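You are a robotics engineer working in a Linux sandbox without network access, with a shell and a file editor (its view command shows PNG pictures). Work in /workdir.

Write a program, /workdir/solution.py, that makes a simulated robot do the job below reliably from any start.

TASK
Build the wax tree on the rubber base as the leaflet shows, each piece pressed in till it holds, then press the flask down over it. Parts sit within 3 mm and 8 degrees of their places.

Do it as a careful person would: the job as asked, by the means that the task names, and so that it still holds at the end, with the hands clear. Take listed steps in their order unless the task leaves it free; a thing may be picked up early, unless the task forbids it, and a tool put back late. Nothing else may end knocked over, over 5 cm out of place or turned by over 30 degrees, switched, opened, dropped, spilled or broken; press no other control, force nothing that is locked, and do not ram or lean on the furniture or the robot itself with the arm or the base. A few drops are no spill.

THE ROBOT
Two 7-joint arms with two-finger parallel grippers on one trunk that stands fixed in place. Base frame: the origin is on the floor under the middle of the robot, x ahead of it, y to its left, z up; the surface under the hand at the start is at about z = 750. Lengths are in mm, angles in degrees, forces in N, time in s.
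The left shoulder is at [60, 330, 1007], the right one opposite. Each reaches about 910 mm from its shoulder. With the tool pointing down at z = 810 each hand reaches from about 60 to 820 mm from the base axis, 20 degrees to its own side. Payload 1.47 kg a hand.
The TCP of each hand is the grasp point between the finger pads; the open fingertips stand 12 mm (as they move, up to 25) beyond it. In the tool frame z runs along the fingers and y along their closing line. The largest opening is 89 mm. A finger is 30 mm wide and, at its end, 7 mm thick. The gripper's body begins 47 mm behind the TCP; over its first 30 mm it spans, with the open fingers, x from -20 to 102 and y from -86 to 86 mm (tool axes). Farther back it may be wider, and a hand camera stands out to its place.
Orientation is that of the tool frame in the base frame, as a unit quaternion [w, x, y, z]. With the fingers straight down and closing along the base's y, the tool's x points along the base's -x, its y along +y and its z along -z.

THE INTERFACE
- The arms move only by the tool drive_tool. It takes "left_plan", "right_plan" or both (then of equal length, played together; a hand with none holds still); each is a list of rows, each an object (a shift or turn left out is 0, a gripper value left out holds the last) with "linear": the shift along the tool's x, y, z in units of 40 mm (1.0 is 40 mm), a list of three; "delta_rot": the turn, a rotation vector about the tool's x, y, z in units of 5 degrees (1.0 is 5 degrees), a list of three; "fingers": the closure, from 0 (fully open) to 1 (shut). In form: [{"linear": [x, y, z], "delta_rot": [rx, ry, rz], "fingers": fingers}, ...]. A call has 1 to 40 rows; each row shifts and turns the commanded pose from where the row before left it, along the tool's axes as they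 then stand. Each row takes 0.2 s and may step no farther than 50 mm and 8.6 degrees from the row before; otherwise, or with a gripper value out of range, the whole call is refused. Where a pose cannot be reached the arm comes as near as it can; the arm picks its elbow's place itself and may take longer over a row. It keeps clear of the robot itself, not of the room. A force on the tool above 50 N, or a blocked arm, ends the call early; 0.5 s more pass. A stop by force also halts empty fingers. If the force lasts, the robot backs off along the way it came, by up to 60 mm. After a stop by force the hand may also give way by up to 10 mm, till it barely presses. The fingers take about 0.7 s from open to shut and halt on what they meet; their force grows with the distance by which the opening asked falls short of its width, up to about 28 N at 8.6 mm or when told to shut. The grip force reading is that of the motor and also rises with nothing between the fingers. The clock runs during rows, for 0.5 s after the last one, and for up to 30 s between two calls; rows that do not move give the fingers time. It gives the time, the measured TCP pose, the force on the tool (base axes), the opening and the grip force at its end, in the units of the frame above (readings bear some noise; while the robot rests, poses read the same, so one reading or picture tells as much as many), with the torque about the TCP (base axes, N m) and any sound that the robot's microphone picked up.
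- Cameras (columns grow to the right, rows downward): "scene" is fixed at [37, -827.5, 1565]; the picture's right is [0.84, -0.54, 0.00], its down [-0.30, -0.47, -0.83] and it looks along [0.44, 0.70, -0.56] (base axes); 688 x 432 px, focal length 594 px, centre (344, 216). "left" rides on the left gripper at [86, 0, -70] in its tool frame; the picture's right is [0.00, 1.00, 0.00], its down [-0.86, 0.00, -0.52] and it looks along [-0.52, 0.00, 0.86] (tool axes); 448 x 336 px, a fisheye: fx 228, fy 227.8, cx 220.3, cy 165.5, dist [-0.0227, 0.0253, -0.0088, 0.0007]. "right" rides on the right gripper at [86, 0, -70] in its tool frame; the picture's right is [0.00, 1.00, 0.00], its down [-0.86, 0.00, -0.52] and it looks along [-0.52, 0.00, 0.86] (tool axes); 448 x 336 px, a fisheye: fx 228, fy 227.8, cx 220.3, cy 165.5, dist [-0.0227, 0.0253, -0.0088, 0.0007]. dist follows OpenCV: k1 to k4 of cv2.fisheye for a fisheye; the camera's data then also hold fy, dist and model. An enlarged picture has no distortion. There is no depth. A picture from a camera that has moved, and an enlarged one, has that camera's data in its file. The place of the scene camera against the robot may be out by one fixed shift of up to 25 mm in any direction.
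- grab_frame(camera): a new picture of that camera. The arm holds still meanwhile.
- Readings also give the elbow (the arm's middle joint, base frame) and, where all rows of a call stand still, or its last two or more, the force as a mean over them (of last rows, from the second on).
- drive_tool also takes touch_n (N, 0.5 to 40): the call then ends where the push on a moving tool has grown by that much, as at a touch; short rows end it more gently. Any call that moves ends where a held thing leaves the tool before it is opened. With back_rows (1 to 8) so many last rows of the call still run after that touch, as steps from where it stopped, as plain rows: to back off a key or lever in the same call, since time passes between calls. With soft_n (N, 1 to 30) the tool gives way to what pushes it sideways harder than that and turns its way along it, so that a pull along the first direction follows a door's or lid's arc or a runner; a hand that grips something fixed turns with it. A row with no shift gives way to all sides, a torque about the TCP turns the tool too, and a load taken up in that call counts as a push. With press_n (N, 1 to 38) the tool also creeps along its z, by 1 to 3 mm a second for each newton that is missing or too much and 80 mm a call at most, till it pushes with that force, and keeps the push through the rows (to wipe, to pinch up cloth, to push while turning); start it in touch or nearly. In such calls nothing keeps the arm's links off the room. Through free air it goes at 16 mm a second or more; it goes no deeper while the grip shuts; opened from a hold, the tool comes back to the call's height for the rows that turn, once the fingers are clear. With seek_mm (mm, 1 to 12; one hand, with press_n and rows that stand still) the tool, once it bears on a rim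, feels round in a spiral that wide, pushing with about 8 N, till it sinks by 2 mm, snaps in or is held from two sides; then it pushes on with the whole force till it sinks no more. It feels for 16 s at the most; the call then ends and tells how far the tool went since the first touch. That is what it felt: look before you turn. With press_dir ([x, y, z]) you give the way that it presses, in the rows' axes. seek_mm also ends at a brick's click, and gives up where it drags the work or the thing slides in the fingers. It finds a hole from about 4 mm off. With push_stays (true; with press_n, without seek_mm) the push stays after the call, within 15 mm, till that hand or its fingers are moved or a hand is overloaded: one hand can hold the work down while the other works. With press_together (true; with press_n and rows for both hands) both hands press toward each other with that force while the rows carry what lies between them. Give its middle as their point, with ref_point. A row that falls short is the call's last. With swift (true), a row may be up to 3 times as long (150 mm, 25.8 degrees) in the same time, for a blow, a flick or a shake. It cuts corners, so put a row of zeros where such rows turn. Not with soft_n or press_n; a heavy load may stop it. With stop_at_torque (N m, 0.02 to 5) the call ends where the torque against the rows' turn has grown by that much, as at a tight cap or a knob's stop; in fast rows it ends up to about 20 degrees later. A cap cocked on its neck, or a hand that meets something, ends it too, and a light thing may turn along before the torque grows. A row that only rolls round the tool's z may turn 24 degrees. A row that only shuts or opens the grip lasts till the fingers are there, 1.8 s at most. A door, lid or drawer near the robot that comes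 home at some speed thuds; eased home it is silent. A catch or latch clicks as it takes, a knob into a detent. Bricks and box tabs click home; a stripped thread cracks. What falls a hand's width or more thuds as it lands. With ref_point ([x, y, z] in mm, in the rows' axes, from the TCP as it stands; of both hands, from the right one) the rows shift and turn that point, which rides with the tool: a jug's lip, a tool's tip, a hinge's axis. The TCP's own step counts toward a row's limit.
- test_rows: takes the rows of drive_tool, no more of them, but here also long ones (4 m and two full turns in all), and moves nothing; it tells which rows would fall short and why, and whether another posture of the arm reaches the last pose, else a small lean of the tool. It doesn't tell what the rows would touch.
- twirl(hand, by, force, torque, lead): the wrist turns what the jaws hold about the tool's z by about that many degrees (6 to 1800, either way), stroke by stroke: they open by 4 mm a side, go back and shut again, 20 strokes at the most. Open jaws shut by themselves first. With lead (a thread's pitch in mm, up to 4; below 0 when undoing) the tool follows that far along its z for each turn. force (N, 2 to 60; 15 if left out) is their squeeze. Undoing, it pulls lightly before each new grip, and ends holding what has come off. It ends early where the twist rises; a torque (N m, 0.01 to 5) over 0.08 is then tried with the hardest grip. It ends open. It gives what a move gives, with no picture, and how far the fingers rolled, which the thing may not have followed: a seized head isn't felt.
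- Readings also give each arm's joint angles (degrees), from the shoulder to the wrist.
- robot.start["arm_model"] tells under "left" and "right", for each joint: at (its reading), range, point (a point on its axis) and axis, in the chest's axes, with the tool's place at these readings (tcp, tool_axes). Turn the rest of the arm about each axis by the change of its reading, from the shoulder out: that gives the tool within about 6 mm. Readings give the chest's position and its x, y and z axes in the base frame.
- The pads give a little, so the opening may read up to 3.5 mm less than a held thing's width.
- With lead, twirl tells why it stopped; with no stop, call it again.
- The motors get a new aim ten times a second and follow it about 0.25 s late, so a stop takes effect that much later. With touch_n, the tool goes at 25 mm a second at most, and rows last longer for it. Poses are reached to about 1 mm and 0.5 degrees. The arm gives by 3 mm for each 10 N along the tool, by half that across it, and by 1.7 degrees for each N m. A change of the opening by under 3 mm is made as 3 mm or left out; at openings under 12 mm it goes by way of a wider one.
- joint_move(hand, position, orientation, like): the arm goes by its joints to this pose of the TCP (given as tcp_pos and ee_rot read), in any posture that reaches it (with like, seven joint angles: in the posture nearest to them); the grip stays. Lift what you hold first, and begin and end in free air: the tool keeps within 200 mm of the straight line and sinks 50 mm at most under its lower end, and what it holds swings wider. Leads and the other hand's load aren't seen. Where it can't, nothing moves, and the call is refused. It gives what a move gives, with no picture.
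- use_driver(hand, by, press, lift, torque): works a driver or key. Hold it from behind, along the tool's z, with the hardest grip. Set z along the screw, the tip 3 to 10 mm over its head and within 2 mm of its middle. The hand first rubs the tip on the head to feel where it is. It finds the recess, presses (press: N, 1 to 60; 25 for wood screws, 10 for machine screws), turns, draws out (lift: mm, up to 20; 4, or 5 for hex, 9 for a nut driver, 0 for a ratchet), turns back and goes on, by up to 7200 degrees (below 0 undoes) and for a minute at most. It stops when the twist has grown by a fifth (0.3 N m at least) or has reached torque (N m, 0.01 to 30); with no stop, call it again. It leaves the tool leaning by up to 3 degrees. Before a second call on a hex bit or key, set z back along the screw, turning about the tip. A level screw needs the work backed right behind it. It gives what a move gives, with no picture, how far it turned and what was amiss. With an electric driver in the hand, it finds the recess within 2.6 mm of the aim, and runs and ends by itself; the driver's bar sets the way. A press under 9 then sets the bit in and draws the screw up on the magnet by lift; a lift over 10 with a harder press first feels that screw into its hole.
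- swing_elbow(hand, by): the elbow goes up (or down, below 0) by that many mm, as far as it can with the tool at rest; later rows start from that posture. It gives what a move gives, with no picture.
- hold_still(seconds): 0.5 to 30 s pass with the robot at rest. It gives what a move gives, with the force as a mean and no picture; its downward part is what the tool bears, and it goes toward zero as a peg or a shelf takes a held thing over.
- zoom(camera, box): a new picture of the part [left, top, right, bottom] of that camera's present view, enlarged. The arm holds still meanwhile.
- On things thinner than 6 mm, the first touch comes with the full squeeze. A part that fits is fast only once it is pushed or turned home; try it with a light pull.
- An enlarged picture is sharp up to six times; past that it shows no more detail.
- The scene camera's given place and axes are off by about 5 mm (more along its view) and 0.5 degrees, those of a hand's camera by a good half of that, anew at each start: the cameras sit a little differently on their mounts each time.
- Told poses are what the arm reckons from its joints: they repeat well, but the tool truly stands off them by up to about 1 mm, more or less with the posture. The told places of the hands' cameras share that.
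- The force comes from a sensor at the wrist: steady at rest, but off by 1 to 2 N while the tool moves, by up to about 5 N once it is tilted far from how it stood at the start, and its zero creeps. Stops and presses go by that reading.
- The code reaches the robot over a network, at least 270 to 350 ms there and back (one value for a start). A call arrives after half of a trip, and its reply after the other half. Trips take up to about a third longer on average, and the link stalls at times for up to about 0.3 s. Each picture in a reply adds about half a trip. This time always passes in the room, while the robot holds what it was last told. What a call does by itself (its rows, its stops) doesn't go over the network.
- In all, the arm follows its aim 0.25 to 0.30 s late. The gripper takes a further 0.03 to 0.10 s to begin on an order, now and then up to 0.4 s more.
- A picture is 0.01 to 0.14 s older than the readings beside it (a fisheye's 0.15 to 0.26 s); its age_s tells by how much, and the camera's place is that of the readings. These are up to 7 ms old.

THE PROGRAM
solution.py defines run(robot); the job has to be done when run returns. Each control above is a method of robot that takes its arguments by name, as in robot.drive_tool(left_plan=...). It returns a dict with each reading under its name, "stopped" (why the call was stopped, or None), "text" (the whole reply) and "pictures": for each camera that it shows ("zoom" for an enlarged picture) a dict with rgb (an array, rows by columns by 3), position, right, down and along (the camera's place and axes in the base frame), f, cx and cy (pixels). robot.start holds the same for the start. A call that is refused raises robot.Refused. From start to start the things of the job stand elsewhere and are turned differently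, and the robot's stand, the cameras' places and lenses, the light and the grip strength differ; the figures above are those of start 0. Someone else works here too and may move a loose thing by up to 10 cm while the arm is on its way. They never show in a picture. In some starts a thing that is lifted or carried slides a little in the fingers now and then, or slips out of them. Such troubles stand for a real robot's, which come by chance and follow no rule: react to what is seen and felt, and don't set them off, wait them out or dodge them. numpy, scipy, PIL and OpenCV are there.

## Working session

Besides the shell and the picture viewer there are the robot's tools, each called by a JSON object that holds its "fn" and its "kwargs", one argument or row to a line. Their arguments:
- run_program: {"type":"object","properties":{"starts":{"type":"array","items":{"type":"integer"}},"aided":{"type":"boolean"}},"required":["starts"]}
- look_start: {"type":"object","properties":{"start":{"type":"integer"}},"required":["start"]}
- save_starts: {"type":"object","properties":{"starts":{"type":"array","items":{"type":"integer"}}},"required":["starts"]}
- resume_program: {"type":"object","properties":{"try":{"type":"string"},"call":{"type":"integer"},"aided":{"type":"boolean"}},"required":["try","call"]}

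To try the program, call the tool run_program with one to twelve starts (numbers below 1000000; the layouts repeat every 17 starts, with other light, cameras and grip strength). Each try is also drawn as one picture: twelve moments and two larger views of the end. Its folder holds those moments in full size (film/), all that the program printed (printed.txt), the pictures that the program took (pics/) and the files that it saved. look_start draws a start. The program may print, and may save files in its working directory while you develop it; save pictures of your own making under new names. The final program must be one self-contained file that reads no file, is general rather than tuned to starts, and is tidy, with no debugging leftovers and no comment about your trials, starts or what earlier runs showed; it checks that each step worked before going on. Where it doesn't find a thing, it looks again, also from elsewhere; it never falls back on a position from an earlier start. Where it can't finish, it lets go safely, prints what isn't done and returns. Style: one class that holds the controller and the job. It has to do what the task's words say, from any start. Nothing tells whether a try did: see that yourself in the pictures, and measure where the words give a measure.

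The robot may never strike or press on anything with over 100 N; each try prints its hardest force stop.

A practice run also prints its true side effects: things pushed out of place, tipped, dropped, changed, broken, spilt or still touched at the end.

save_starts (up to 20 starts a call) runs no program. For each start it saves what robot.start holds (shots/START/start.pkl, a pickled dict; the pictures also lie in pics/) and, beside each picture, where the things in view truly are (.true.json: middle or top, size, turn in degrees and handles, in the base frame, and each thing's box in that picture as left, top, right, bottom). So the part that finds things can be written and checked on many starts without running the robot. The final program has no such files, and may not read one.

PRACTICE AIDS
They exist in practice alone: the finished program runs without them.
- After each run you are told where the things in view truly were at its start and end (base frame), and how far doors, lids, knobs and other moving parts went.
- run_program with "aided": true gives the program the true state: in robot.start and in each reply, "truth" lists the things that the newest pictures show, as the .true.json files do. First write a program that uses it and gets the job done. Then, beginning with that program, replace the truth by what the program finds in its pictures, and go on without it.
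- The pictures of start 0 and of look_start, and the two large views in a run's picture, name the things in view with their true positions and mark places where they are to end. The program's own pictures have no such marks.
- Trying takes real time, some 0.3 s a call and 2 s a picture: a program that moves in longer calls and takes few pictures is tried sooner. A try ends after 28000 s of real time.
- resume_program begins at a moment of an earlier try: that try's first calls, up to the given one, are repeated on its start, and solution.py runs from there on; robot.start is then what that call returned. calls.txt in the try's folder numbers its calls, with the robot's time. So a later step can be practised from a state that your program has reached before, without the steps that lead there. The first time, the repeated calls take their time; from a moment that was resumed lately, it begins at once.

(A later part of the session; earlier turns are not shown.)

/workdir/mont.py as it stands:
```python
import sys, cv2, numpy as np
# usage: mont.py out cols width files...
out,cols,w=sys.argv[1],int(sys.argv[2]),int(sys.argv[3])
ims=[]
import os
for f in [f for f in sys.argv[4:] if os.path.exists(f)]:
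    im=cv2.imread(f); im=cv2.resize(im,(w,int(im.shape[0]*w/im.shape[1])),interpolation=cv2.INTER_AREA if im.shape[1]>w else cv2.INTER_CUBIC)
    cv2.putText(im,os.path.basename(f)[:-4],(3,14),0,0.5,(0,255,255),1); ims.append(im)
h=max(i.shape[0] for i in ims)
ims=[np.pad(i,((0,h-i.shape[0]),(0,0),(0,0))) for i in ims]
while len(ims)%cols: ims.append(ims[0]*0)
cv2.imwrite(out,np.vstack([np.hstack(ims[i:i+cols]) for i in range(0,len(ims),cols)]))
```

```bash
cd /workdir && cat dev/harness.py; cat ed.py lg.sh bad.sh sh.sh replay.py; ls runs | tail -12
```

```text
import time, pickle, traceback, sys
np.set_printoptions(precision=1, suppress=True, linewidth=170)
LOG = open('log.txt', 'w'); LOG2 = open('log2.txt', 'w')
STATE = Record(t=0, n=0, truth=[], pics=0, save=True, calls=0, depth=0)
def say(*a):
    print('[%d %.0f]' % (STATE.calls, STATE.t) + ' ' * STATE.depth, *a, file=LOG); LOG.flush()
def overlay_save(view, placed, tag, back=0):
    k = 2
    im = cv2.resize(view.rgb[:, :, ::-1].copy(), None, fx=k, fy=k, interpolation=cv2.INTER_CUBIC)
    for o in (outlines(view, placed) if placed else []):
        if len(o[0]):
            for u, v in project(view, o[0])[0]: cv2.circle(im, (int((u + .5) * k), int((v + .5) * k)), 1, (255, 255, 0), -1)
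    cv2.putText(im, tag, (130, 28), 0, .9, (0, 255, 255), 2)
    cv2.imwrite('o%04d.jpg' % (STATE.calls + back), im, [1, 85])
def watch(robot):
    for name in ('drive_tool', 'joint_move', 'zoom', 'grab_frame', 'hold_still', 'swing_elbow'):
        def wrap(f, name=name):
            def g(**k):
                try: r = f(**k)
                except robot.Refused as e:
                    say('!! REFUSED', name, str(e)[:300]); raise
                STATE.calls += 1; STATE.splits = 0; STATE.t = r.get('time_s', STATE.t); STATE.last = r
                print(STATE.calls, name, *['%s %s o%s F%s M%s' % (h[0], r[h + '_tcp_pos'], r[h + '_opening'], r[h + '_contact_force'], r[h + '_moment']) for h in ('left', 'right') if h + '_tcp_pos' in r and (h + '_plan' in k or k.get('hand') == h)], k.get('press_n', ''), file=LOG2, flush=True)
                if r.get('truth'): STATE.truth = r['truth']
                if r.get('stopped'):
                    s = r['stopped']; say(*(('touch', s[11:17]) if 'as much as was asked' in s else ('!! stopped', name, s[:160])))
                if k.get('seek_mm'): say('SEEK', r['text'][:r['text'].find('time_s')][-300:].replace('\n', ' '))
                for line in r.get('text', '').split('\n'):
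                    if 'sound' in line.lower() or 'heard' in line.lower(): say(line[:200], k.get('press_n', ''), [(x, r[x]) for x in r if 'hear' in x or 'sound' in x])
                return r
            return g
        setattr(robot, name, wrap(getattr(robot, name)))
def describe(t):
    return '%s %s tilt %.0f s%.2f m%.2f' % (t.kind, middle(t), angle_between(t.pose[:3, 2], Z), t.score, t.match)
_fit = fit
def fit(bodies, views, reaches=(3, 2, 1.2, 0.7, 0.5)):
    who = sys._getframe(1).f_code.co_name
    if who == 'fit_tree': who = sys._getframe(2).f_code.co_name
    before = [b.pose for b in bodies]
    _fit(bodies, views, reaches)
    if who == 'note_grip': say('guess m%.2f %s' % (bodies[0].match, (difference(before[0], bodies[0].pose).reshape(2, 3) @ bodies[0].axes).ravel()))
    elif who not in ('recognise', 'calibrate', 'search_tree', 'find_base') and any(b.doubt.any() for b in bodies):
        if STATE.save:
            for k, v in enumerate(views): overlay_save(v, [(s, b.pose @ p) for b in bodies for s, p in b.parts], who, k + 1 - len(views))
        say('fit', who, *['| m%.2f n%d %s' % (b.match, b.count, ' '.join('%.1f' % x for x in (difference(p, b.pose).reshape(2, 3) @ b.axes).ravel())) for b, p in zip(bodies, before) if b.doubt.any()])
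def trace(b, *names):
    for name in names:
        def wrap(f, name=name):
            def g(*a, **k):
                t = time.time(); STATE.depth += 1; r = f(*a, **k); STATE.depth -= 1
                h = [x for x in a if any(x is y for y in b.hands)] or [x.hand for x in a if hasattr(x, 'hand')]
                extra = '%s %s o%.1f F%s' % (h[0].name[0], h[0].pose[:3, 3], h[0].opening, h[0].force) if h else ''
                if h and h[0].load and b.tree and name in ('lower', 'push', 'sits'):
                    extra += ' tip%s' % (inverse(b.tree.pose) @ h[0].pose @ h[0].load.grip)[:3, 3]
                if name == 'watch': w = b.other(a[0]); extra = '%s eye %s' % (w.station, (w.pose @ CAMERA)[:3, 3] - (a[1] @ a[0].load.grip)[:3, 3])
                if name == 'survey': extra = 'missing %d wall %.0f front %.0f' % (len(b.wanted()) - len(b.things), b.wall, b.front)
                if name == 'locate' and r: extra = describe(r)
                if name == 'route':
                    extra = a[0].kind + ('' if r is None else ' drag %s %s' % (r.hand.name, r.way) if r.aim == 'drag' else ' %s %s %s %s room %.1f %.1f ease %.0f z%s take%s put%s' % (r.aim, r.seat, r.choose.__name__, r.hand.name, r.room, r.there, r.comfort, (r.goal @ inverse(a[0].pose) @ r.grasp.tool)[:3, 2], np.int32(r.taking), np.int32(r.putting)))
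                say(name, '!! False' if r is not None and not isinstance(r, Record) and not r and name not in ('lower', 'twist', 'push') else r if isinstance(r, (bool, np.bool_, str, type(None))) else '', extra, '(%.0fs)' % (time.time() - t))
                return r
            return g
        setattr(b, name, wrap(getattr(b, name)))
def checkpoints(b):
    def wrap(f):
        def g(*a):
            if len(b.snags) >= globals().get('MOST_SNAGS', 7): raise RuntimeError('snags')
            pickle.dump({k: v for k, v in vars(b).items() if k != 'robot' and not callable(v)}, open('state_%d.pkl' % STATE.calls, 'wb'))
            say('=== part', len(b.tree.parts) if b.tree else 0, a[0]); return f(*a)
        return g
    b.locate = wrap(b.locate)
TRACED = 'route locate survey pick lift twist insert press lower set_down move search_tree recover push sits watch drag'.split()
def run(robot):
    watch(robot)
    try:
        if 'RESUME' in globals():
            b = object.__new__(WaxTreeBuilder); vars(b).update(pickle.loads(RESUME[1])); b.robot = robot; STATE.calls = RESUME[0]
        else: b = WaxTreeBuilder(robot)
        trace(b, *[n for n in TRACED if hasattr(b, n)]); checkpoints(b)
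        if 'experiment' in globals(): experiment(b)
        else: b.build()
    except Exception:
        say('!! ERROR', 'snags' if 'Error: snags' in traceback.format_exc() else traceback.format_exc()[-700:])
    say('END')
def sub(path, old, new, count=1):
    path='/workdir/src/'+path+'.py' if '/' not in path else '/workdir/'+path
    s=open(path).read(); assert old in s, (path, old); open(path,'w').write(s.replace(old,new,count))
def span(path, first, nxt, new):
    path='/workdir/src/'+path+'.py' if '/' not in path else '/workdir/'+path
    s=open(path).read(); a=s.index(first); b=s.index(nxt,a+1) if nxt else len(s); open(path,'w').write(s[:a]+new+s[b:])
#!/bin/bash
# ./lg.sh RUN -> compact log
grep -v "fit \|touch row\|lower \|lift True\|pick True\|insert True\|=== \|heard: snap\|twist True\|press True" /workdir/runs/$1/log.txt | cut -c1-${2:-190}
#!/bin/bash
# ./bad.sh RUN [context] -> only the trouble lines
grep -B${2:-0} "!!\|survey\|route None" /workdir/runs/$1/log.txt | grep -v "^--" | cut -c1-${3:-170}
#!/bin/bash
# ./sh.sh RUN cols width call... -> v/m.jpg
cd /workdir; r=$1; c=$2; w=$3; shift 3; f=""; for n in "$@"; do f="$f $(printf runs/$r/o%04d.jpg $n)"; done; python3 mont.py v/m.jpg $c $w $f
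from dbg import *
import glob, json, os
G=loadall(); globals().update(G)
np.set_printoptions(precision=2,suppress=True,linewidth=160)
def state(run,n=None):
    f=f'runs/{run}/state_{n}.pkl' if n else sorted(glob.glob(f'runs/{run}/state_*.pkl'),key=os.path.getmtime)[0]
    b=object.__new__(WaxTreeBuilder); vars(b).update(pickle.load(open(f,'rb'))); return b
def view_of(run,num,hand,opening=88.8):
    f=f'runs/{run}/pics/{num:03d}_zoom'; p=json.load(open(f+'.json')); p['rgb']=cv2.imread(f+'.png')[:,:,::-1].copy()
    told=frame(Rotation.from_matrix(np.c_[p['right'],p['down'],p['along']]).as_matrix(),p['position'])
    v=make_view(p,told@hand.mount,hand.balance); v.tool=told@inverse(CAMERA); screen_off(v,hand_screens(v.tool,opening,6)); return v
022_start1
022_start2
022_start3
023_start1
023_start4
023_start5
024_start1
024_start5
025_start17
025_start18
025_start19
025_start22
```

```bash
cd /workdir && for r in 17 18 19 22; do echo "=== S$r"; ./bad.sh 025_start$r 0 150; done; ls runs/025_start17 | grep -v "^o\|state" | head; ls runs/025_start17/pics | head -5; cat runs/025_start17/calls.txt | head -20 | cut -c1-200
```

```text
=== S17
[38 56] survey None missing 0 wall 584 front 701 (59s)
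[168 293]   sits !! False l [478.  161.9 840. ] o6.0 F[-1.   0.9  4. ] tip[27.  -0.7 51.2] (0s)
[168 293]  insert !! False l [478.  161.9 840. ] o6.0 F[-1.   0.9  4. ] (20s)
[173 306] move !! False l [477.8 162.1 863.6] o6.0 F[-0.3  0.   0. ] (32s)
[193 345]  pick !! False l [601.3  88.  790.8] o27.6 F[-0.3 -0.1  0. ] (4s)
[193 345] move !! False l [601.3  88.  790.8] o27.6 F[-0.3 -0.1  0. ] (4s)
[258 466]  insert !! False l [461.1 193.3 859.8] o6.0 F[-0.2  0.3  0.5] (20s)
[283 522]  insert !! False l [462.5 195.9 850.3] o6.0 F[-0.3  0.2  0.2] (65s)
[296 553]  insert !! False l [461.9 195.2 861. ] o6.0 F[-0.4  0.2  0.2] (16s)
[315 596]  insert !! False l [462.9 195.  850.7] o6.0 F[-0.2  0.1  0.4] (50s)
[317 604] move !! False l [463.5 195.1 875.9] o6.0 F[-0.4  0.2  0.2] (183s)
[462 869]  insert !! False l [432.8 189.8 850.6] o6.0 F[-0.1  0.   0.4] (62s)
[475 901]  insert !! False l [431.2 191.  855.5] o6.0 F[-0.4 -0.2  0.4] (19s)
[491 940]  insert !! False l [434.1 189.5 853.6] o6.0 F[-0.4 -0.2  0.5] (30s)
[504 971]  insert !! False l [432.3 194.1 855.6] o6.0 F[-0.4 -0.2  0.4] (16s)
[506 978] move !! False l [432.6 194.9 879.7] o6.0 F[-0.4 -0.2  0.3] (157s)
[507 980]   !! REFUSED joint_move it found no way there; nothing moved
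[507 980]   !! REFUSED joint_move it found no way there; nothing moved
[508 982]   !! REFUSED joint_move it found no way there; nothing moved
[509 984]   !! REFUSED joint_move it found no way there; nothing moved
[509 984]  set_down !! False l [ 470.    96.6 1010.1] o6.0 F[-0.3 -0.1  0.7] (3s)
[509 984]   !! REFUSED joint_move it found no way there; nothing moved
[509 984]   !! REFUSED joint_move it found no way there; nothing moved
[509 984]   !! REFUSED joint_move it found no way there; nothing moved
[509 984]   !! REFUSED joint_move it found no way there; nothing moved
[509 984]  set_down !! False l [ 470.    96.6 1010.1] o6.0 F[-0.3 -0.1  0.7] (1s)
[517 1001]  !! REFUSED joint_move it found no way there; nothing moved
[609 1165]   sits !! False l [429.3 154.2 840.5] o6.0 F[-1.3  0.1  4.8] tip[-21.  -13.5  57.6] (0s)
[609 1165]  insert !! False l [429.3 154.2 840.5] o6.0 F[-1.3  0.1  4.8] (28s)
[656 1261]   !! stopped drive_tool stopped in row 6 (left hand): the held thing left the tool; the commanded pose is now the measured one
[656 1261]  insert !! False l [627.3 207.9 977.4] o0.0 F[-0.7  0.1 -0.7] (1s)
[658 1264]  lift !! False l [ 627.1  206.7 1002.2] o0.0 F[-0.6 -0.1  0.2] (1s)
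[658 1264] move !! False l [ 627.1  206.7 1002.2] o0.0 F[-0.6 -0.1  0.2] (9s)
[1165 2212] survey None missing 0 wall 584 front 701 (28s)
[1198 2298]  insert !! False l [495.6 165.3 931. ] o5.6 F[-0.7 -0.1 -3.2] (16s)
[1221 2347]  insert !! False l [496.2 163.6 932.4] o5.6 F[-0.6  0.  -3.1] (13s)
[1244 2396]  insert !! False l [495.5 164.1 930.8] o5.6 F[-0.7  0.  -3.1] (13s)
[1267 2445]  insert !! False l [497.2 163.7 932.6] o5.6 F[-0.8  0.  -3.2] (14s)
[1269 2448] move !! False l [497.4 164.1 957.4] o5.6 F[-0.7  0.1 -3.3] (121s)
[1313 2521] survey None missing 0 wall 584 front 701 (31s)
[1348 2590] survey None missing 0 wall 584 front 701 (33s)
=== S18
[38 55] survey None missing 0 wall 588 front 739 (57s)
[77 134]  insert !! False l [625.5 188.9 796.4] o12.7 F[ 0.8 -0.3  0.5] (15s)
[954 1847] survey None missing 0 wall 588 front 739 (23s)
[990 1911] survey None missing 0 wall 588 front 739 (23s)
[1010 1964]  insert !! False l [ 661.1  161.9 1080.3] o5.6 F[ 0.3 -1.3 -4.5] (5s)
[1033 2012]  insert !! False l [662.3 162.3 929.7] o5.2 F[-0.4 -1.  -4.9] (14s)
[1056 2062]  insert !! False l [662.7 160.9 929. ] o5.2 F[-0.3 -1.3 -4.7] (15s)
[1077 2109]  insert !! False l [663.2 162.7 968.6] o5.2 F[-0.2 -0.5 -4.5] (12s)
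[1079 2112] move !! False l [663.7 162.9 993.5] o5.2 F[-0.3 -0.7 -4.6] (105s)
[1126 2192] survey None missing 0 wall 588 front 739 (25s)
=== S19
[38 54] survey None missing 0 wall 638 front 782 (52s)
[297 527]   sits !! False l [724.4 260.7 841.6] o6.0 F[0.  0.  1.6] tip[-21.7  19.7  58.3] (0s)
[297 527]  insert !! False l [724.4 260.7 841.6] o6.0 F[0.  0.  1.6] (45s)
[316 572]  insert !! False l [725.5 260.2 849.9] o6.0 F[ 0.3 -0.3  0.2] (41s)
[338 621]  insert !! False l [726.4 256.9 845.4] o6.0 F[ 0.  -0.7  0.2] (52s)
[351 648]  insert !! False l [723.2 263.2 861.7] o6.0 F[ 0.5 -0.5  0.4] (28s)
[353 657] move !! False l [722.7 263.  886.7] o6.0 F[ 0.4 -0.6  0. ] (201s)
[354 660]   !! REFUSED joint_move it found no way there; nothing moved
[355 661]   !! REFUSED joint_move it found no way there; nothing moved
[355 661]   !! REFUSED joint_move it found no way there; nothing moved
[355 661]   !! REFUSED joint_move it found no way there; nothing moved
[355 661]  set_down !! False l [ 589.7  101.8 1010.3] o6.0 F[1.  0.  0.3] (3s)
[355 661]   !! REFUSED joint_move it found no way there; nothing moved
[355 661]   !! REFUSED joint_move it found no way there; nothing moved
[355 661]   !! REFUSED joint_move it found no way there; nothing moved
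[355 661]   !! REFUSED joint_move it found no way there; nothing moved
[355 661]  set_down !! False l [ 589.7  101.8 1010.3] o6.0 F[1.  0.  0.3] (1s)
[355 661]   !! REFUSED joint_move it found no way there; nothing moved
[355 661]   !! REFUSED joint_move it found no way there; nothing moved
[355 661]   !! REFUSED joint_move it found no way there; nothing moved
[355 661]   !! REFUSED joint_move it found no way there; nothing moved
[355 661]  set_down !! False l [ 589.7  101.8 1010.3] o6.0 F[1.  0.  0.3] (1s)
[358 670]  !! REFUSED joint_move it found no way there; nothing moved
[384 716]  insert !! False l [722.6 262.6 868.4] o4.8 F[ 0.5 -0.4  0.2] (20s)
[409 770]  insert !! False l [714.2 280.2 855.9] o4.8 F[ 0.8 -0.5 -0.2] (73s)
[414 786] move !! False l [714.3 280.9 880.9] o4.8 F[ 0.5 -0.4 -0.1] (111s)
[447 860]  insert !! False l [722.9 265.4 846.9] o6.0 F[ 0.6 -0.1  0.9] (31s)
[470 907]   sits !! False l [725.2 258.6 841.2] o6.0 F[0.2 0.1 2.4] tip[-21.9  14.8  51.2] (0s)
[470 907]  insert !! False l [725.2 258.6 841.2] o6.0 F[0.2 0.1 2.4] (38s)
[486 941]  insert !! False l [724.6 263.8 848.1] o6.0 F[1. 0. 0.] (27s)
[505 980]  insert !! False l [722.8 262.  849.1] o6.0 F[0.5 0.2 0.3] (27s)
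[507 987] move !! False l [723.3 262.  873.9] o6.0 F[0.8 0.  0.5] (163s)
[508 990]   !! REFUSED joint_move it found no way there; nothing moved
[509 994]   !! REFUSED joint_move it found no way there; nothing moved
[509 994]   !! REFUSED joint_move it found no way there; nothing moved
[509 994]   !! REFUSED joint_move it found no way there; nothing moved
[509 994]  set_down !! False l [560.8  76.8 998.8] o6.0 F[ 0.6 -0.4  0. ] (5s)
[509 994]   !! REFUSED joint_move it found no way there; nothing moved
[577 1112]  pick !! False l [ 605.3 -114.9  795.6] o0.0 F[0.9 0.2 0. ] (6s)
[577 1112] move !! False l [ 605.3 -114.9  795.6] o0.0 F[0.9 0.2 0. ] (6s)
[596 1146]  pick !! False l [ 606.1 -118.3  795.8] o0.0 F[1.1 0.3 0.1] (5s)
[596 1146] move !! False l [ 606.1 -118.3  795.8] o0.0 F[1.1 0.3 0.1] (5s)
[615 1180]   !! stopped drive_tool stopped in row 1 (left hand): the held thing left the tool; the commanded pose is now the measured one
[615 1180]  pick !! False l [ 605.5 -117.3  795.2] o0.0 F[1.  0.1 0. ] (5s)
[615 1180] move !! False l [ 605.5 -117.3  795.2] o0.0 F[1.  0.1 0. ] (5s)
[721 1370]  pick !! False l [488.7  72.  820.1] o27.2 F[1.  0.5 0.5] (4s)
[721 1370] move !! False l [488.7  72.  820.1] o27.2 F[1.  0.5 0.5] (4s)
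[721 1370] !! ERROR snags
=== S22
[38 56] survey None missing 0 wall 586 front 758 (62s)
[59 112]   !! REFUSED joint_move it found no way there; nothing moved
[59 112]   !! REFUSED joint_move it found no way there; nothing moved
[60 114]   !! REFUSED joint_move it found no way there; nothing moved
[173 304]   sits !! False l [716.8 176.4 840.6] o5.9 F[-0.9  0.   3.9] tip[26.8 -9.5 44.8] (0s)
[173 304]  insert !! False l [716.8 176.4 840.6] o5.9 F[-0.9  0.   3.9] (26s)
[186 334]  insert !! False l [716.8 189.1 867.3] o5.9 F[0.  0.  0.3] (14s)
[215 382]   sits !! False l [715.7 178.3 847.6] o5.9 F[-1.   0.2  1.8] tip[26.5  0.3 52.7] (0s)
[215 382]  insert !! False l [715.7 178.3 847.6] o5.9 F[-1.   0.2  1.8] (26s)
[241 428]   sits !! False l [716.5 183.1 840.7] o5.9 F[ 0.1 -0.1  3.9] tip[27.2  0.6 51. ] (0s)
[241 428]  insert !! False l [716.5 183.1 840.7] o5.9 F[ 0.1 -0.1  3.9] (37s)
[243 435] move !! False l [716.  183.3 862.6] o5.9 F[ 0.   0.2 -0.3] (130s)
[353 635]  pick !! False l [496.4 282.4 796. ] o0.0 F[-0.2 -0.2  0.7] (5s)
[353 635] move !! False l [496.4 282.4 796. ] o0.0 F[-0.2 -0.2  0.7] (5s)
[451 813]  pick !! False l [497.2 274.6 796.5] o0.0 F[-0.1 -0.1  0. ] (5s)
[451 813] move !! False l [497.2 274.6 796.5] o0.0 F[-0.1 -0.1  0. ] (5s)
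[467 840]  pick !! False l [496.9 277.  795.3] o0.0 F[-0.3 -0.1  0.8] (5s)
[467 840] move !! False l [496.9 277.  795.3] o0.0 F[-0.3 -0.1  0.8] (5s)
[604 1104]  pick !! False l [718.3 181.9 927.6] o16.5 F[ 0.3 -0.3  0.1] (8s)
[604 1104] move !! False l [718.3 181.9 927.6] o16.5 F[ 0.3 -0.3  0.1] (8s)
[613 1123]  pick !! False l [717.9 182.6 928. ] o16.5 F[ 0.1 -0.1  0.1] (6s)
[613 1123] move !! False l [717.9 182.6 928. ] o16.5 F[ 0.1 -0.1  0.1] (6s)
[622 1138]  pick !! False l [718.1 177.1 927.3] o16.5 F[-0.2 -0.3  0. ] (5s)
[622 1138] move !! False l [718.1 177.1 927.3] o16.5 F[-0.2 -0.3  0. ] (5s)
[622 1138] !! ERROR snags
calls.txt
film
film.png
log.txt
log2.txt
pics
printed.txt
solution.py
000_left.json
000_left.png
000_right.json
000_right.png
000_scene.json
1 3.3 s joint_move
2 4.8 s drive_tool
3 9.3 s joint_move
4 10.8 s drive_tool
5 11.1 s zoom
6 12.8 s drive_tool
7 13.2 s zoom
8 14.9 s drive_tool
9 15.2 s zoom
10 16.9 s drive_tool
11 18.6 s joint_move
12 20.0 s drive_tool
13 21.1 s drive_tool
14 21.4 s zoom
15 24.4 s joint_move
16 25.9 s drive_tool
17 27.3 s drive_tool
18 30.9 s joint_move
19 33.2 s drive_tool
20 33.5 s zoom
```

```bash
cd /workdir && cat pic.py dbg.py st.py; awk -F'[][ ]' '$2>=520 && $2<=700' runs/025_start19/log.txt | grep -v guess | cut -c1-190
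```

```text
import sys,glob
def pic(run,call):
    """file number of the zoom taken at that call"""
    calls=[l.split() for l in open(f'/workdir/runs/{run}/calls.txt')]
    zs=[int(c[0]) for c in calls if c[-1]=='zoom']; fs=sorted(glob.glob(f'/workdir/runs/{run}/pics/*_zoom.png'),key=lambda f:int(f.split('/')[-1].split('_')[0]))
    k=max(i for i,z in enumerate(zs) if z<=call); return fs[k]
if __name__=='__main__': print(*[pic(sys.argv[1],int(c)) for c in sys.argv[2:]])
import pickle, numpy as np, cv2
np.set_printoptions(precision=2,suppress=True,linewidth=170)
def load(*names):
    g={}
    exec(''.join(open(f'/workdir/src/{n}.py').read() for n in names),g); return g
def overlay(G,view,placed,k=1):
    im=cv2.resize(view.rgb[:,:,::-1].copy(),None,fx=k,fy=k,interpolation=cv2.INTER_CUBIC)
    for o in G['outlines'](view,placed):
        if len(o[0]):
            for u,v in G['project'](view,o[0])[0]: cv2.circle(im,(int((u+.5)*k),int((v+.5)*k)),0 if k<2 else 1,(255,255,0),-1)
    return im
def grid(ims,cols,out,w=None):
    if w: ims=[cv2.resize(i,(w,w*i.shape[0]//i.shape[1]),interpolation=cv2.INTER_AREA) for i in ims]
    ims=list(ims)
    while len(ims)%cols: ims.append(ims[0]*0)
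    cv2.imwrite(out,np.vstack([np.hstack(ims[i:i+cols]) for i in range(0,len(ims),cols)]))
def survey(n):
    return pickle.load(open(f'/workdir/runs/{9 if n<9 else 10:03d}_start{n}/log.pkl','rb'))
def toview(G,l,bal=(1,1,1)):
    v=G['make_view'](l['pic'],l['pose'],bal); v.tool=l['tool']; return v
import glob,json
def loadall():
    g={}
    exec(''.join(open(f).read() for f in sorted(glob.glob('/workdir/src/*.py'))),g); return g
def truths(n):
    T=[]
    for l in survey(n):
        for t in l['truth']:
            if not any(t['name']==u['name'] and t['centre']==u['centre'] for u in T): T.append(t)
    return T
import pickle,sys,glob,re,numpy as np
from dbg import *
G=loadall(); globals().update(G)
run=sys.argv[1]
for n in sys.argv[2:]:
    s=pickle.load(open(f'runs/{run}/state_{n}.pkl','rb'))
    print(n,'wall',s['wall'],'front %.0f'%s['front'],'tree',None if s['tree'] is None else (s['tree'].pose[:2,3].round(1),round(heading(s['tree'].pose[:3,0]),1)),'; '.join('%s %s t%.0f s%.2f'%(t.kind,np.int32(middle(t)),angle_between(t.pose[:3,2],Z),t.score) for t in s['things']))
[525 1021] locate  band [624.2 278.4 766.9] tilt 0 s0.91 m1.00 (4s)
[525 1021] route  band home 6 grasps left room 3.5 3.5 ease 25 z[-0.  0. -1.] take[  4  30   0 104   0  44 -85] put[  5  46   0  70   0  63 -59] (1s)
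[530 1033]   fit sight_thing | m0.99 n172 0.5 0.2 -1.4 -1.4 1.2 1.0
[532 1036]   fit sight_thing | m0.97 n224 0.2 -0.2 -0.6 -0.7 -1.1 -1.2
[534 1040]  pick True l [625.  283.  796.1] o6.0 F[1.  0.1 0.3] (5s)
[536 1042]   fit examine | m0.96 n227 -0.2 0.0 -0.5 0.2 -2.1 0.0
[536 1042]  lift True l [625.7 282.1 820.9] o6.0 F[0.8 0.2 0.1] (2s)
[539 1046]   fit tree_stays | m0.83 n532 0.1 -1.5 0.1 -0.0 0.0 -0.7
[542 1055]   watch None watching eye [-204.2 -203.2  120. ] (3s)
[544 1055]   fit sight_up | m0.72 n1508 0.3 0.7 -0.0 -0.1 0.1 1.6 | m0.76 n195 -0.6 0.0 0.1 0.0 -0.7 0.0
[547 1058]   fit sight_up | m0.55 n1435 0.0 0.6 0.1 -0.1 -0.0 0.1 | m0.69 n224 0.1 -0.0 -0.1 0.0 -1.2 0.0
[550 1061]   fit sight_up | m0.56 n1308 0.0 0.2 0.2 -0.0 -0.0 -0.5 | m0.83 n256 0.1 -0.0 0.0 0.1 -0.4 0.0
[552 1068]   lower False l [722.7 265.2 841.1] o6.0 F[0.2 0.3 3.1] tip[-21.8  16.2  45. ] (2s)
[554 1068]   fit sight_up | m0.60 n1226 -0.5 0.1 -0.1 -0.1 -0.2 0.7 | m0.63 n275 -0.5 0.1 0.3 -0.1 0.8 0.1
[554 1068]   sits True l [722.8 265.  841. ] o6.0 F[0.2 0.3 3.1] tip[-21.2  16.1  44.9] (0s)
[554 1068]  insert True l [722.8 265.  841. ] o6.0 F[0.2 0.3 3.1] (18s)
[555 1072]    heard: snap 16 [('heard', 'snap')]
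[555 1072]   push True l [723.2 265.3 839.4] o6.0 F[-7.3  1.5 15.2] tip[-20.5  16.1  43.3] (2s)
[555 1072]  press True l [723.2 265.3 839.4] o6.0 F[-7.3  1.5 15.2] (2s)
[558 1076]  fit sight_thing | m0.70 n743 1.1 -0.6 0.2 -0.1 0.0 -1.2 | m0.84 n141 0.5 -0.1 -0.1 0.0 1.2 0.7
[558 1076] move True l [722.6 265.1 857.9] o12.8 F[ 0.9 -0.2  0. ] (29s)
[558 1076] === part 7 band
[566 1090] locate  band [ 604.9 -112.8  766.9] tilt 1 s0.69 m0.92 (4s)
[566 1090] route  band home 7 grasps left room 3.5 3.5 ease 21 z[-0. -0. -1.] take[ 38  59   0  54   1  65 -56] put[  8  52   0  59   0  67 -57] (1s)
[573 1105]   fit sight_thing | m0.94 n218 0.3 -1.2 -10.3 -3.1 0.7 0.2
[575 1108]   fit sight_thing | m0.80 n189 0.1 -0.4 -2.9 0.5 0.2 -0.1
[577 1112]  pick !! False l [ 605.3 -114.9  795.6] o0.0 F[0.9 0.2 0. ] (6s)
[577 1112] move !! False l [ 605.3 -114.9  795.6] o0.0 F[0.9 0.2 0. ] (6s)
[579 1115] recover None l [ 606.  -112.5  825.4] o12.8 F[0.9 0.2 0.4] (1s)
[579 1115] === part 7 band
[585 1126] locate  band [ 605.7 -113.3  766.9] tilt 1 s0.70 m0.92 (3s)
[585 1126] route  band home 7 grasps left room 3.5 3.5 ease 17 z[-0. -0. -1.] take[ 39  61   0  51   0  67 -56] put[  8  52   0  59   0  67 -57] (1s)
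[592 1139]   fit sight_thing | m0.92 n215 -0.5 -0.9 -9.5 -2.3 0.8 0.2
[594 1142]   fit sight_thing | m0.83 n189 -0.1 -0.2 -2.4 -0.3 0.2 -0.1
[596 1146]  pick !! False l [ 606.1 -118.3  795.8] o0.0 F[1.1 0.3 0.1] (5s)
[596 1146] move !! False l [ 606.1 -118.3  795.8] o0.0 F[1.1 0.3 0.1] (5s)
[598 1149] recover None l [ 606.3 -117.3  825.8] o12.8 F[0.8 0.2 0. ] (1s)
[598 1149] === part 7 band
[604 1159] locate  band [ 605.2 -114.   766.9] tilt 1 s0.70 m0.92 (3s)
[604 1159] route  band home 7 grasps left room 3.5 3.5 ease 17 z[-0. -0. -1.] take[ 38  61   0  51   1  66 -56] put[  8  52   0  59   0  67 -57] (2s)
[611 1173]   fit sight_thing | m0.94 n216 -0.1 -1.0 -9.5 -3.8 0.7 0.1
[613 1176]   fit sight_thing | m0.83 n200 0.1 -0.2 -2.4 -0.2 -0.1 -0.2
[615 1180]   !! stopped drive_tool stopped in row 1 (left hand): the held thing left the tool; the commanded pose is now the measured one
[615 1180]  pick !! False l [ 605.5 -117.3  795.2] o0.0 F[1.  0.1 0. ] (5s)
[615 1180] move !! False l [ 605.5 -117.3  795.2] o0.0 F[1.  0.1 0. ] (5s)
[617 1183] recover None l [ 606.  -114.7  825.3] o12.8 F[1.1 0.  0. ] (1s)
[617 1183] === part 7 band
[623 1195] locate  band [ 595.3 -120.8  753. ] tilt 88 s0.90 m1.00 (3s)
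[623 1195] route  band seat 7 grasps left room 3.7 5.7 ease 17 z[ 0.5  0.8 -0.1] take[ 63  63 -43  65  44  64 131] put[ 33  60  -3  76 -85  82 136] (3s)
[630 1211]   fit sight_thing | m0.92 n306 -0.1 2.4 -0.4 -1.1 2.6 0.1
[632 1214]   fit sight_thing | m0.88 n290 0.2 0.2 -0.3 -0.1 -0.3 -0.2
[634 1220]    touch row 10
[634 1220]   lower True l [ 590.9 -106.9  775.7] o28.0 F[1.  0.1 1. ] (1s)
[635 1222]  pick True l [ 590.9 -107.2  776. ] o20.4 F[1.8 0.1 2. ] (7s)
[637 1224]   fit examine | m0.72 n322 -0.3 -0.0 0.8 0.1 -0.7 -0.4
[637 1224]  lift True l [ 590.7 -106.8  800.7] o20.4 F[ 0.9  0.1 -0.1] (1s)
[642 1233]   fit tree_stays | m0.72 n344 -0.4 1.9 0.0 -0.0 0.0 -0.6
[643 1236]   watch None parked eye [-320.9 -603.9  289.4] (0s)
[644 1236]   fit sight_up | m0.78 n274 0.3 -0.5 0.2 -0.0 0.0 -0.0 | m0.99 n134 -0.3 0.0 0.8 1.2 -0.2 0.0
[646 1238]   fit sight_up | m0.84 n468 0.6 -0.3 0.3 0.0 0.0 0.5 | m0.93 n197 -0.7 -0.1 1.1 0.8 0.1 -0.3
[648 1240]   fit sight_up | m0.80 n485 -0.3 0.0 0.4 -0.0 0.0 0.3 | m0.82 n223 -0.9 -0.1 1.2 0.1 -0.8 0.1
[650 1246]   lower False l [720.  217.4 826.1] o20.4 F[-1.2  0.5 -0.1] tip[-22.3 -15.6  45.7] (1s)
[651 1246]   fit sight_up | m0.74 n536 -0.0 0.0 0.3 -0.0 0.0 -0.1 | m0.80 n219 -0.5 -0.0 1.0 0.7 -0.4 1.6
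[651 1246]   sits True l [720.  217.2 825.9] o20.4 F[-1.2  0.5 -0.1] tip[-22.5 -15.3  46. ] (0s)
[651 1246]  insert True l [720.  217.2 825.9] o20.4 F[-1.2  0.5 -0.1] (11s)
[654 1250]  fit sight_thing | m0.82 n861 -0.0 0.1 0.5 -0.0 0.0 -0.0 | m0.88 n171 -0.3 -0.3 0.2 0.5 -0.6 -2.1
[654 1250] move True l [697.  198.4 827.6] o24.4 F[-1.3  0.3 -0.2] (21s)
[654 1250] === part 7 band
[654 1250] locate  band [738.6 232.8 811.9] tilt 0 s0.00 m0.88 (0s)
[654 1250] route  band home 7 grasps left room 3.5 4.3 ease 20 z[-0. -0. -1.] take[  8  53   0  57   0  69 -43] put[  8  53   0  58   0  68 -56] (0s)
[660 1262]   fit sight_thing | m0.69 n824 -0.4 -0.8 0.2 -0.0 -0.0 -0.1 | m0.89 n108 0.3 0.1 0.0 2.2 -2.2 -1.5
[662 1266]   fit sight_thing | m0.66 n602 -0.0 -0.1 0.0 -0.0 -0.0 0.5 | m0.43 n149 -0.3 -0.2 0.0 0.3 -0.0 3.0
[664 1269]  pick True l [743.  226.3 840.4] o6.0 F[1.  0.3 0.5] (6s)
[665 1271]  twist True l [741.4 224.6 840.2] o6.0 F[1.  0.8 0.7] (1s)
[666 1274]    heard: snap 16 [('heard', 'snap')]
[666 1274]   push True l [742.8 222.9 837.6] o6.0 F[-3.2 -0.3 15.9] tip[-20.9 -18.8  41.7] (2s)
[666 1274]  press True l [742.8 222.9 837.6] o6.0 F[-3.2 -0.3 15.9] (2s)
[669 1278]  fit sight_thing | m0.69 n626 0.1 0.1 0.1 -0.1 0.0 2.7 | m0.62 n121 0.7 -0.3 -0.1 1.9 1.7 1.7
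[669 1278] move True l [741.5 224.6 854.9] o12.8 F[1.  0.5 0.5] (10s)
[669 1278] === part 8 yellow tier
[674 1286] locate  yellow tier [623.4 402.4 788.8] tilt 4 s0.89 m0.97 (2s)
[674 1286] route  yellow tier home 8 grasps left room 4.8 6.0 ease 17 z[ 0.2 -0.2 -1. ] take[ -42   46   40   86  -15   68 -121] put[  2  40   0  77  12  51 -48] (1s)
[679 1295]   fit sight_thing | m0.95 n441 -0.3 -0.5 -1.6 2.1 -1.8 -0.0
[681 1298]   fit sight_thing | m0.95 n402 0.3 0.3 -0.9 0.1 0.1 -0.0
[683 1302]  pick True l [624.7 405.7 810.3] o12.8 F[1.1 0.3 0.6] (4s)
[685 1304]   fit examine | m0.98 n301 -0.8 -0.1 0.7 -0.4 -0.5 -0.3
[685 1304]  lift True l [624.7 405.6 835.3] o12.8 F[1.1 0.3 0.1] (1s)
[688 1309]   fit tree_stays | m0.85 n684 0.0 -0.7 0.1 -0.0 0.0 1.2
[691 1317]   watch None watching eye [-143.6 -249.4  120.1] (3s)
[693 1317]   fit sight_up | m0.80 n1388 -0.1 0.5 0.1 0.0 -0.0 -0.2 | m0.93 n524 -1.2 -0.0 1.6 -0.4 -0.6 -0.5
[696 1321]   fit sight_up | m0.80 n1637 0.3 -0.1 0.0 0.0 -0.0 -0.1 | m0.87 n709 -0.1 -0.0 -0.0 0.2 0.1 0.1
[699 1324]   fit sight_up | m0.78 n1690 -0.3 0.1 0.1 0.0 -0.0 -0.0 | m0.85 n766 -0.1 0.1 -0.0 0.0 0.1 0.1
```

```bash
cd /workdir && awk -F'[][ ]' '$2>=265 && $2<=356' runs/025_start19/log.txt | grep -v guess | cut -c1-170; awk -F'[][ ]' '$2>=150 && $2<=245' runs/025_start22/log.txt | grep -v guess | cut -c1-170
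```

```text
[268 472] locate  band [655.6  74.7 771.9] tilt 0 s0.89 m1.00 (5s)
[268 472] route  band home 6 grasps left room 3.5 3.5 ease 25 z[ 0.  0. -1.] take[ 22  44   0  79   0  55 112] put[  5  46   0  69   0  63 121] (2s)
[273 486]   fit sight_thing | m0.85 n223 -1.4 -0.1 -3.3 3.4 0.0 -2.0
[275 489]   fit sight_thing | m0.70 n244 0.0 -0.0 -1.4 1.1 1.1 2.7
[277 492]  pick True l [655.1  77.9 801.3] o6.0 F[ 0.7 -0.2  0.5] (5s)
[279 495]   fit examine | m0.49 n230 0.2 0.0 -0.3 0.0 -0.7 0.0
[279 495]  lift True l [654.4  77.9 826.3] o6.0 F[-0.3 -0.2 -0.1] (7s)
[282 501]   fit tree_stays | m0.82 n547 -1.5 -0.7 -0.1 0.0 0.0 -0.2
[285 509]   watch None watching eye [ -75.  -278.3  119. ] (4s)
[287 509]   fit sight_up | m0.78 n1366 1.1 0.6 0.1 -0.0 -0.0 -0.0 | m0.59 n224 -0.3 -0.0 0.3 -0.0 -3.5 -0.0
[290 513]   fit sight_up | m0.66 n1213 -0.4 0.4 0.2 -0.0 0.0 0.2 | m0.54 n243 1.1 0.1 -0.7 0.2 -2.5 0.0
[293 520]   fit sight_up | m0.70 n1145 0.0 0.4 0.3 0.0 0.0 0.0 | m0.56 n256 0.2 0.1 -0.0 0.1 -0.0 -0.1
[295 527]    touch row 17
[295 527]   lower True l [724.5 261.  841.8] o6.0 F[0.  0.  1.6] tip[-21.5  15.4  45.8] (3s)
[297 527]   fit sight_up | m0.76 n1082 0.3 -0.4 0.1 0.1 -0.1 -0.2 | m0.47 n247 -0.3 0.1 0.1 0.1 0.2 -0.1
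[297 527]   sits !! False l [724.4 260.7 841.6] o6.0 F[0.  0.  1.6] tip[-21.7  19.7  58.3] (0s)
[297 527]  insert !! False l [724.4 260.7 841.6] o6.0 F[0.  0.  1.6] (45s)
[299 536]   fit examine | m0.62 n207 -0.2 -0.0 0.3 -0.0 0.2 -0.0
[299 536]  lift True l [723.8 260.9 866. ] o6.0 F[ 0.3 -0.2  0.3] (5s)
[305 550]   fit tree_stays | m0.83 n546 0.4 -1.1 0.0 0.0 0.0 0.7
[308 558]   watch None watching eye [  -0.9 -362.4  150.1] (3s)
[310 558]   fit sight_up | m0.77 n1281 -0.2 0.4 0.0 -0.1 0.0 -0.4 | m0.09 n183 -0.0 0.0 0.2 0.0 0.4 0.0
[313 566]   fit sight_up | m0.57 n1270 0.4 0.7 0.3 -0.1 0.0 0.0 | m0.54 n247 -1.1 -0.1 0.9 0.1 0.9 -0.1
[316 572]   fit sight_up | m0.61 n1215 -0.2 0.4 0.1 -0.1 -0.0 -0.3 | m0.54 n261 -0.8 0.0 0.2 0.1 2.7 0.1
[316 572]  insert !! False l [725.5 260.2 849.9] o6.0 F[ 0.3 -0.3  0.2] (41s)
[318 580]   fit examine | m0.67 n233 0.1 -0.0 -0.2 0.1 0.6 -0.0
[318 580]  lift True l [725.6 260.  874.7] o6.0 F[ 0.2 -0.2  0.2] (3s)
[324 593]   fit tree_stays | m0.82 n559 -0.9 -1.4 -0.1 0.0 0.0 -0.6
[327 602]   watch None watching eye [ -74.5 -277.6  120.3] (4s)
[329 602]   fit sight_up | m0.81 n1326 0.6 0.5 0.1 -0.0 -0.0 0.5 | m0.44 n235 -0.7 0.0 0.6 0.2 0.6 -0.1
[332 610]   fit sight_up | m0.69 n1223 -0.0 0.8 0.3 0.0 0.0 0.2 | m0.56 n243 1.0 0.0 -0.7 0.2 -2.7 0.0
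[335 613]   fit sight_up | m0.73 n1100 -0.1 -0.1 0.3 0.0 0.0 0.0 | m0.52 n259 -0.0 0.0 -0.1 0.3 0.2 -0.1
[338 621]   fit sight_up | m0.78 n1057 0.0 0.2 0.3 0.0 0.0 -0.6 | m0.65 n191 0.3 0.0 -0.2 0.0 -0.7 -0.1
[338 621]  insert !! False l [726.4 256.9 845.4] o6.0 F[ 0.  -0.7  0.2] (52s)
[340 625]   fit examine | m0.69 n200 0.3 -0.0 -0.3 -0.1 0.7 -0.0
[340 625]  lift True l [726.2 256.9 870.1] o6.0 F[ 0.2 -0.2  0.2] (2s)
[346 639]   fit tree_stays | m0.84 n546 0.1 -1.2 0.1 -0.0 0.0 0.5
[349 648]   watch None watching eye [-249.2 -144.   119.5] (4s)
[351 648]   fit sight_up | m0.79 n1355 0.1 0.5 0.1 -0.1 0.1 -0.3 | m0.47 n141 0.3 0.0 1.8 -0.0 -2.1 0.0
[351 648]  insert !! False l [723.2 263.2 861.7] o6.0 F[ 0.5 -0.5  0.4] (28s)
[353 657]   fit examine | m0.74 n240 0.1 -0.1 -0.8 0.1 1.3 -0.1
[353 657]  lift True l [722.7 263.  886.7] o6.0 F[ 0.4 -0.6  0. ] (3s)
[353 657] move !! False l [722.7 263.  886.7] o6.0 F[ 0.4 -0.6  0. ] (201s)
[354 660]   !! REFUSED joint_move it found no way there; nothing moved
[355 661]   !! REFUSED joint_move it found no way there; nothing moved
[355 661]   !! REFUSED joint_move it found no way there; nothing moved
[355 661]   !! REFUSED joint_move it found no way there; nothing moved
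[355 661]  set_down !! False l [ 589.7  101.8 1010.3] o6.0 F[1.  0.  0.3] (3s)
[355 661]   !! REFUSED joint_move it found no way there; nothing moved
[355 661]   !! REFUSED joint_move it found no way there; nothing moved
[355 661]   !! REFUSED joint_move it found no way there; nothing moved
[355 661]   !! REFUSED joint_move it found no way there; nothing moved
[355 661]  set_down !! False l [ 589.7  101.8 1010.3] o6.0 F[1.  0.  0.3] (1s)
[355 661]   !! REFUSED joint_move it found no way there; nothing moved
[355 661]   !! REFUSED joint_move it found no way there; nothing moved
[355 661]   !! REFUSED joint_move it found no way there; nothing moved
[355 661]   !! REFUSED joint_move it found no way there; nothing moved
[355 661]  set_down !! False l [ 589.7  101.8 1010.3] o6.0 F[1.  0.  0.3] (1s)
[356 666]  heard: thud  [('heard', 'thud')]
[152 276]   fit tree_stays | m0.78 n423 -0.6 -0.2 -0.0 0.0 0.0 -1.9
[155 286]   watch None watching eye [  -0.5 -288.3  120.1] (4s)
[157 286]   fit sight_up | m0.75 n961 -0.3 0.1 0.2 0.0 0.0 1.7 | m0.62 n316 0.2 0.1 0.4 -0.0 0.6 0.1
[160 289]   fit sight_up | m0.68 n1050 0.2 0.2 0.2 0.0 0.1 0.2 | m0.72 n278 0.8 0.1 -0.5 0.2 -6.1 -0.3
[163 292]   fit sight_up | m0.72 n1011 0.1 -0.1 0.3 0.0 0.1 -0.1 | m0.73 n291 -0.3 -0.0 -0.0 0.1 2.3 -0.1
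[166 294]   fit sight_up | m0.71 n1052 0.3 0.2 0.2 0.0 0.0 0.1 | m0.72 n296 -0.0 -0.0 0.2 0.1 -1.0 -0.1
[169 297]   fit sight_up | m0.71 n999 -0.2 -0.0 0.2 -0.0 0.1 -0.1 | m0.71 n293 0.1 0.0 -0.2 -0.0 0.9 -0.1
[171 304]   lower False l [716.9 176.1 840.6] o5.9 F[-0.9  0.   3.9] tip[27.5 -1.1 45.5] (2s)
[173 304]   fit sight_up | m0.67 n955 0.0 -0.1 -0.1 0.0 0.2 0.4 | m0.47 n283 -1.6 0.0 2.4 0.1 -7.2 0.0
[173 304]   sits !! False l [716.8 176.4 840.6] o5.9 F[-0.9  0.   3.9] tip[26.8 -9.5 44.8] (0s)
[173 304]  insert !! False l [716.8 176.4 840.6] o5.9 F[-0.9  0.   3.9] (26s)
[175 310]   fit examine | m0.69 n222 0.3 -0.0 -0.4 0.0 0.5 -0.1
[175 310]  lift True l [716.  176.9 862.5] o5.9 F[-0.1  0.1 -0.4] (2s)
[181 325]   fit tree_stays | m0.77 n434 -0.2 0.2 0.1 -0.0 0.0 -1.6
[184 334]   watch None watching eye [-249.1 -143.8  120. ] (4s)
[186 334]   fit sight_up | m0.83 n978 0.0 -0.1 0.0 0.1 0.0 1.7 | m0.41 n239 0.7 -0.1 -0.7 0.1 -0.1 0.2
[186 334]  insert !! False l [716.8 189.1 867.3] o5.9 F[0.  0.  0.3] (14s)
[188 340]   fit examine | m0.71 n248 -0.1 0.0 -0.8 -0.2 1.9 -0.1
[188 340]  lift True l [716.5 188.9 892.8] o5.9 F[-0.2  0.2  0.3] (2s)
[194 354]   fit tree_stays | m0.77 n430 -0.8 -0.2 -0.0 0.0 0.0 -1.7
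[197 364]   watch None watching eye [  -0.5 -287.9  119.8] (4s)
[199 364]   fit sight_up | m0.73 n959 0.2 0.7 0.2 0.0 0.1 1.8 | m0.61 n242 -0.3 0.0 -0.0 -0.2 0.8 0.0
[202 367]   fit sight_up | m0.68 n1027 0.1 -0.2 0.3 0.0 0.0 0.3 | m0.78 n299 -0.4 0.0 -0.1 -0.2 -0.0 -0.3
[205 370]   fit sight_up | m0.68 n1036 0.0 0.1 0.2 0.0 0.0 -0.1 | m0.77 n290 0.8 0.0 -0.2 -0.0 -3.9 -0.2
[208 373]   fit sight_up | m0.73 n1002 -0.0 0.0 0.3 -0.0 0.0 -0.0 | m0.74 n299 -0.1 0.0 0.0 -0.2 0.9 -0.2
[211 376]   fit sight_up | m0.71 n1035 0.1 0.2 0.2 -0.0 0.1 0.0 | m0.73 n289 0.0 0.0 -0.1 -0.0 -0.1 -0.1
[213 382]    touch row 11
[213 382]   lower True l [715.7 178.1 847.4] o5.9 F[-1.   0.2  1.8] tip[26.7 -0.1 52.2] (1s)
[215 382]   fit sight_up | m0.67 n986 -0.2 -0.3 0.1 -0.0 0.2 0.0 | m0.70 n262 0.2 0.0 -0.1 0.3 -0.4 0.0
[215 382]   sits !! False l [715.7 178.3 847.6] o5.9 F[-1.   0.2  1.8] tip[26.5  0.3 52.7] (0s)
[215 382]  insert !! False l [715.7 178.3 847.6] o5.9 F[-1.   0.2  1.8] (26s)
[217 385]   fit examine | m0.84 n212 0.4 -0.0 -0.4 -0.0 -0.6 0.0
[217 385]  lift True l [715.3 178.2 872. ] o5.9 F[-0.4  0.1  0. ] (2s)
[223 400]   fit tree_stays | m0.78 n405 0.7 0.3 0.1 -0.0 0.0 -2.1
[226 409]   watch None watching eye [-248.8 -143.5  121.1] (3s)
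[228 409]   fit sight_up | m0.77 n1055 -0.2 -0.4 0.1 0.1 0.0 1.7 | m0.69 n224 -0.5 -0.1 0.3 -0.1 4.2 0.1
[231 412]   fit sight_up | m0.70 n1215 0.3 -0.3 0.2 0.1 0.0 -0.1 | m0.75 n250 0.0 -0.0 -0.4 0.0 -0.3 0.1
[234 415]   fit sight_up | m0.71 n1214 -0.1 0.3 0.3 0.1 0.0 0.1 | m0.63 n277 -0.1 -0.1 0.2 -0.1 0.0 0.1
[237 418]   fit sight_up | m0.70 n1224 -0.0 -0.2 0.1 0.1 0.0 -0.0 | m0.54 n289 -0.1 0.0 -0.0 -0.0 0.5 0.2
[239 428]   lower False l [716.1 183.2 840.8] o5.9 F[ 0.1 -0.1  3.9] tip[27.   0.2 45. ] (2s)
[241 428]   fit sight_up | m0.70 n1148 0.0 0.0 -0.2 0.1 0.2 -0.1 | m0.33 n261 -0.7 0.0 -0.7 0.0 1.4 -0.0
[241 428]   sits !! False l [716.5 183.1 840.7] o5.9 F[ 0.1 -0.1  3.9] tip[27.2  0.6 51. ] (0s)
[241 428]  insert !! False l [716.5 183.1 840.7] o5.9 F[ 0.1 -0.1  3.9] (37s)
[243 435]   fit examine | m0.72 n208 0.7 -0.0 1.1 -0.0 0.3 -0.0
[243 435]  lift True l [716.  183.3 862.6] o5.9 F[ 0.   0.2 -0.3] (4s)
[243 435] move !! False l [716.  183.3 862.6] o5.9 F[ 0.   0.2 -0.3] (130s)
```

```bash
cd /workdir && ./sh.sh 025_start19 4 480 279 286 287 289 290 292 293 296 && cp v/m.jpg v/m1.jpg && ./sh.sh 025_start22 4 480 156 157 162 163 168 169 172 173
```

```text
(no output)
```

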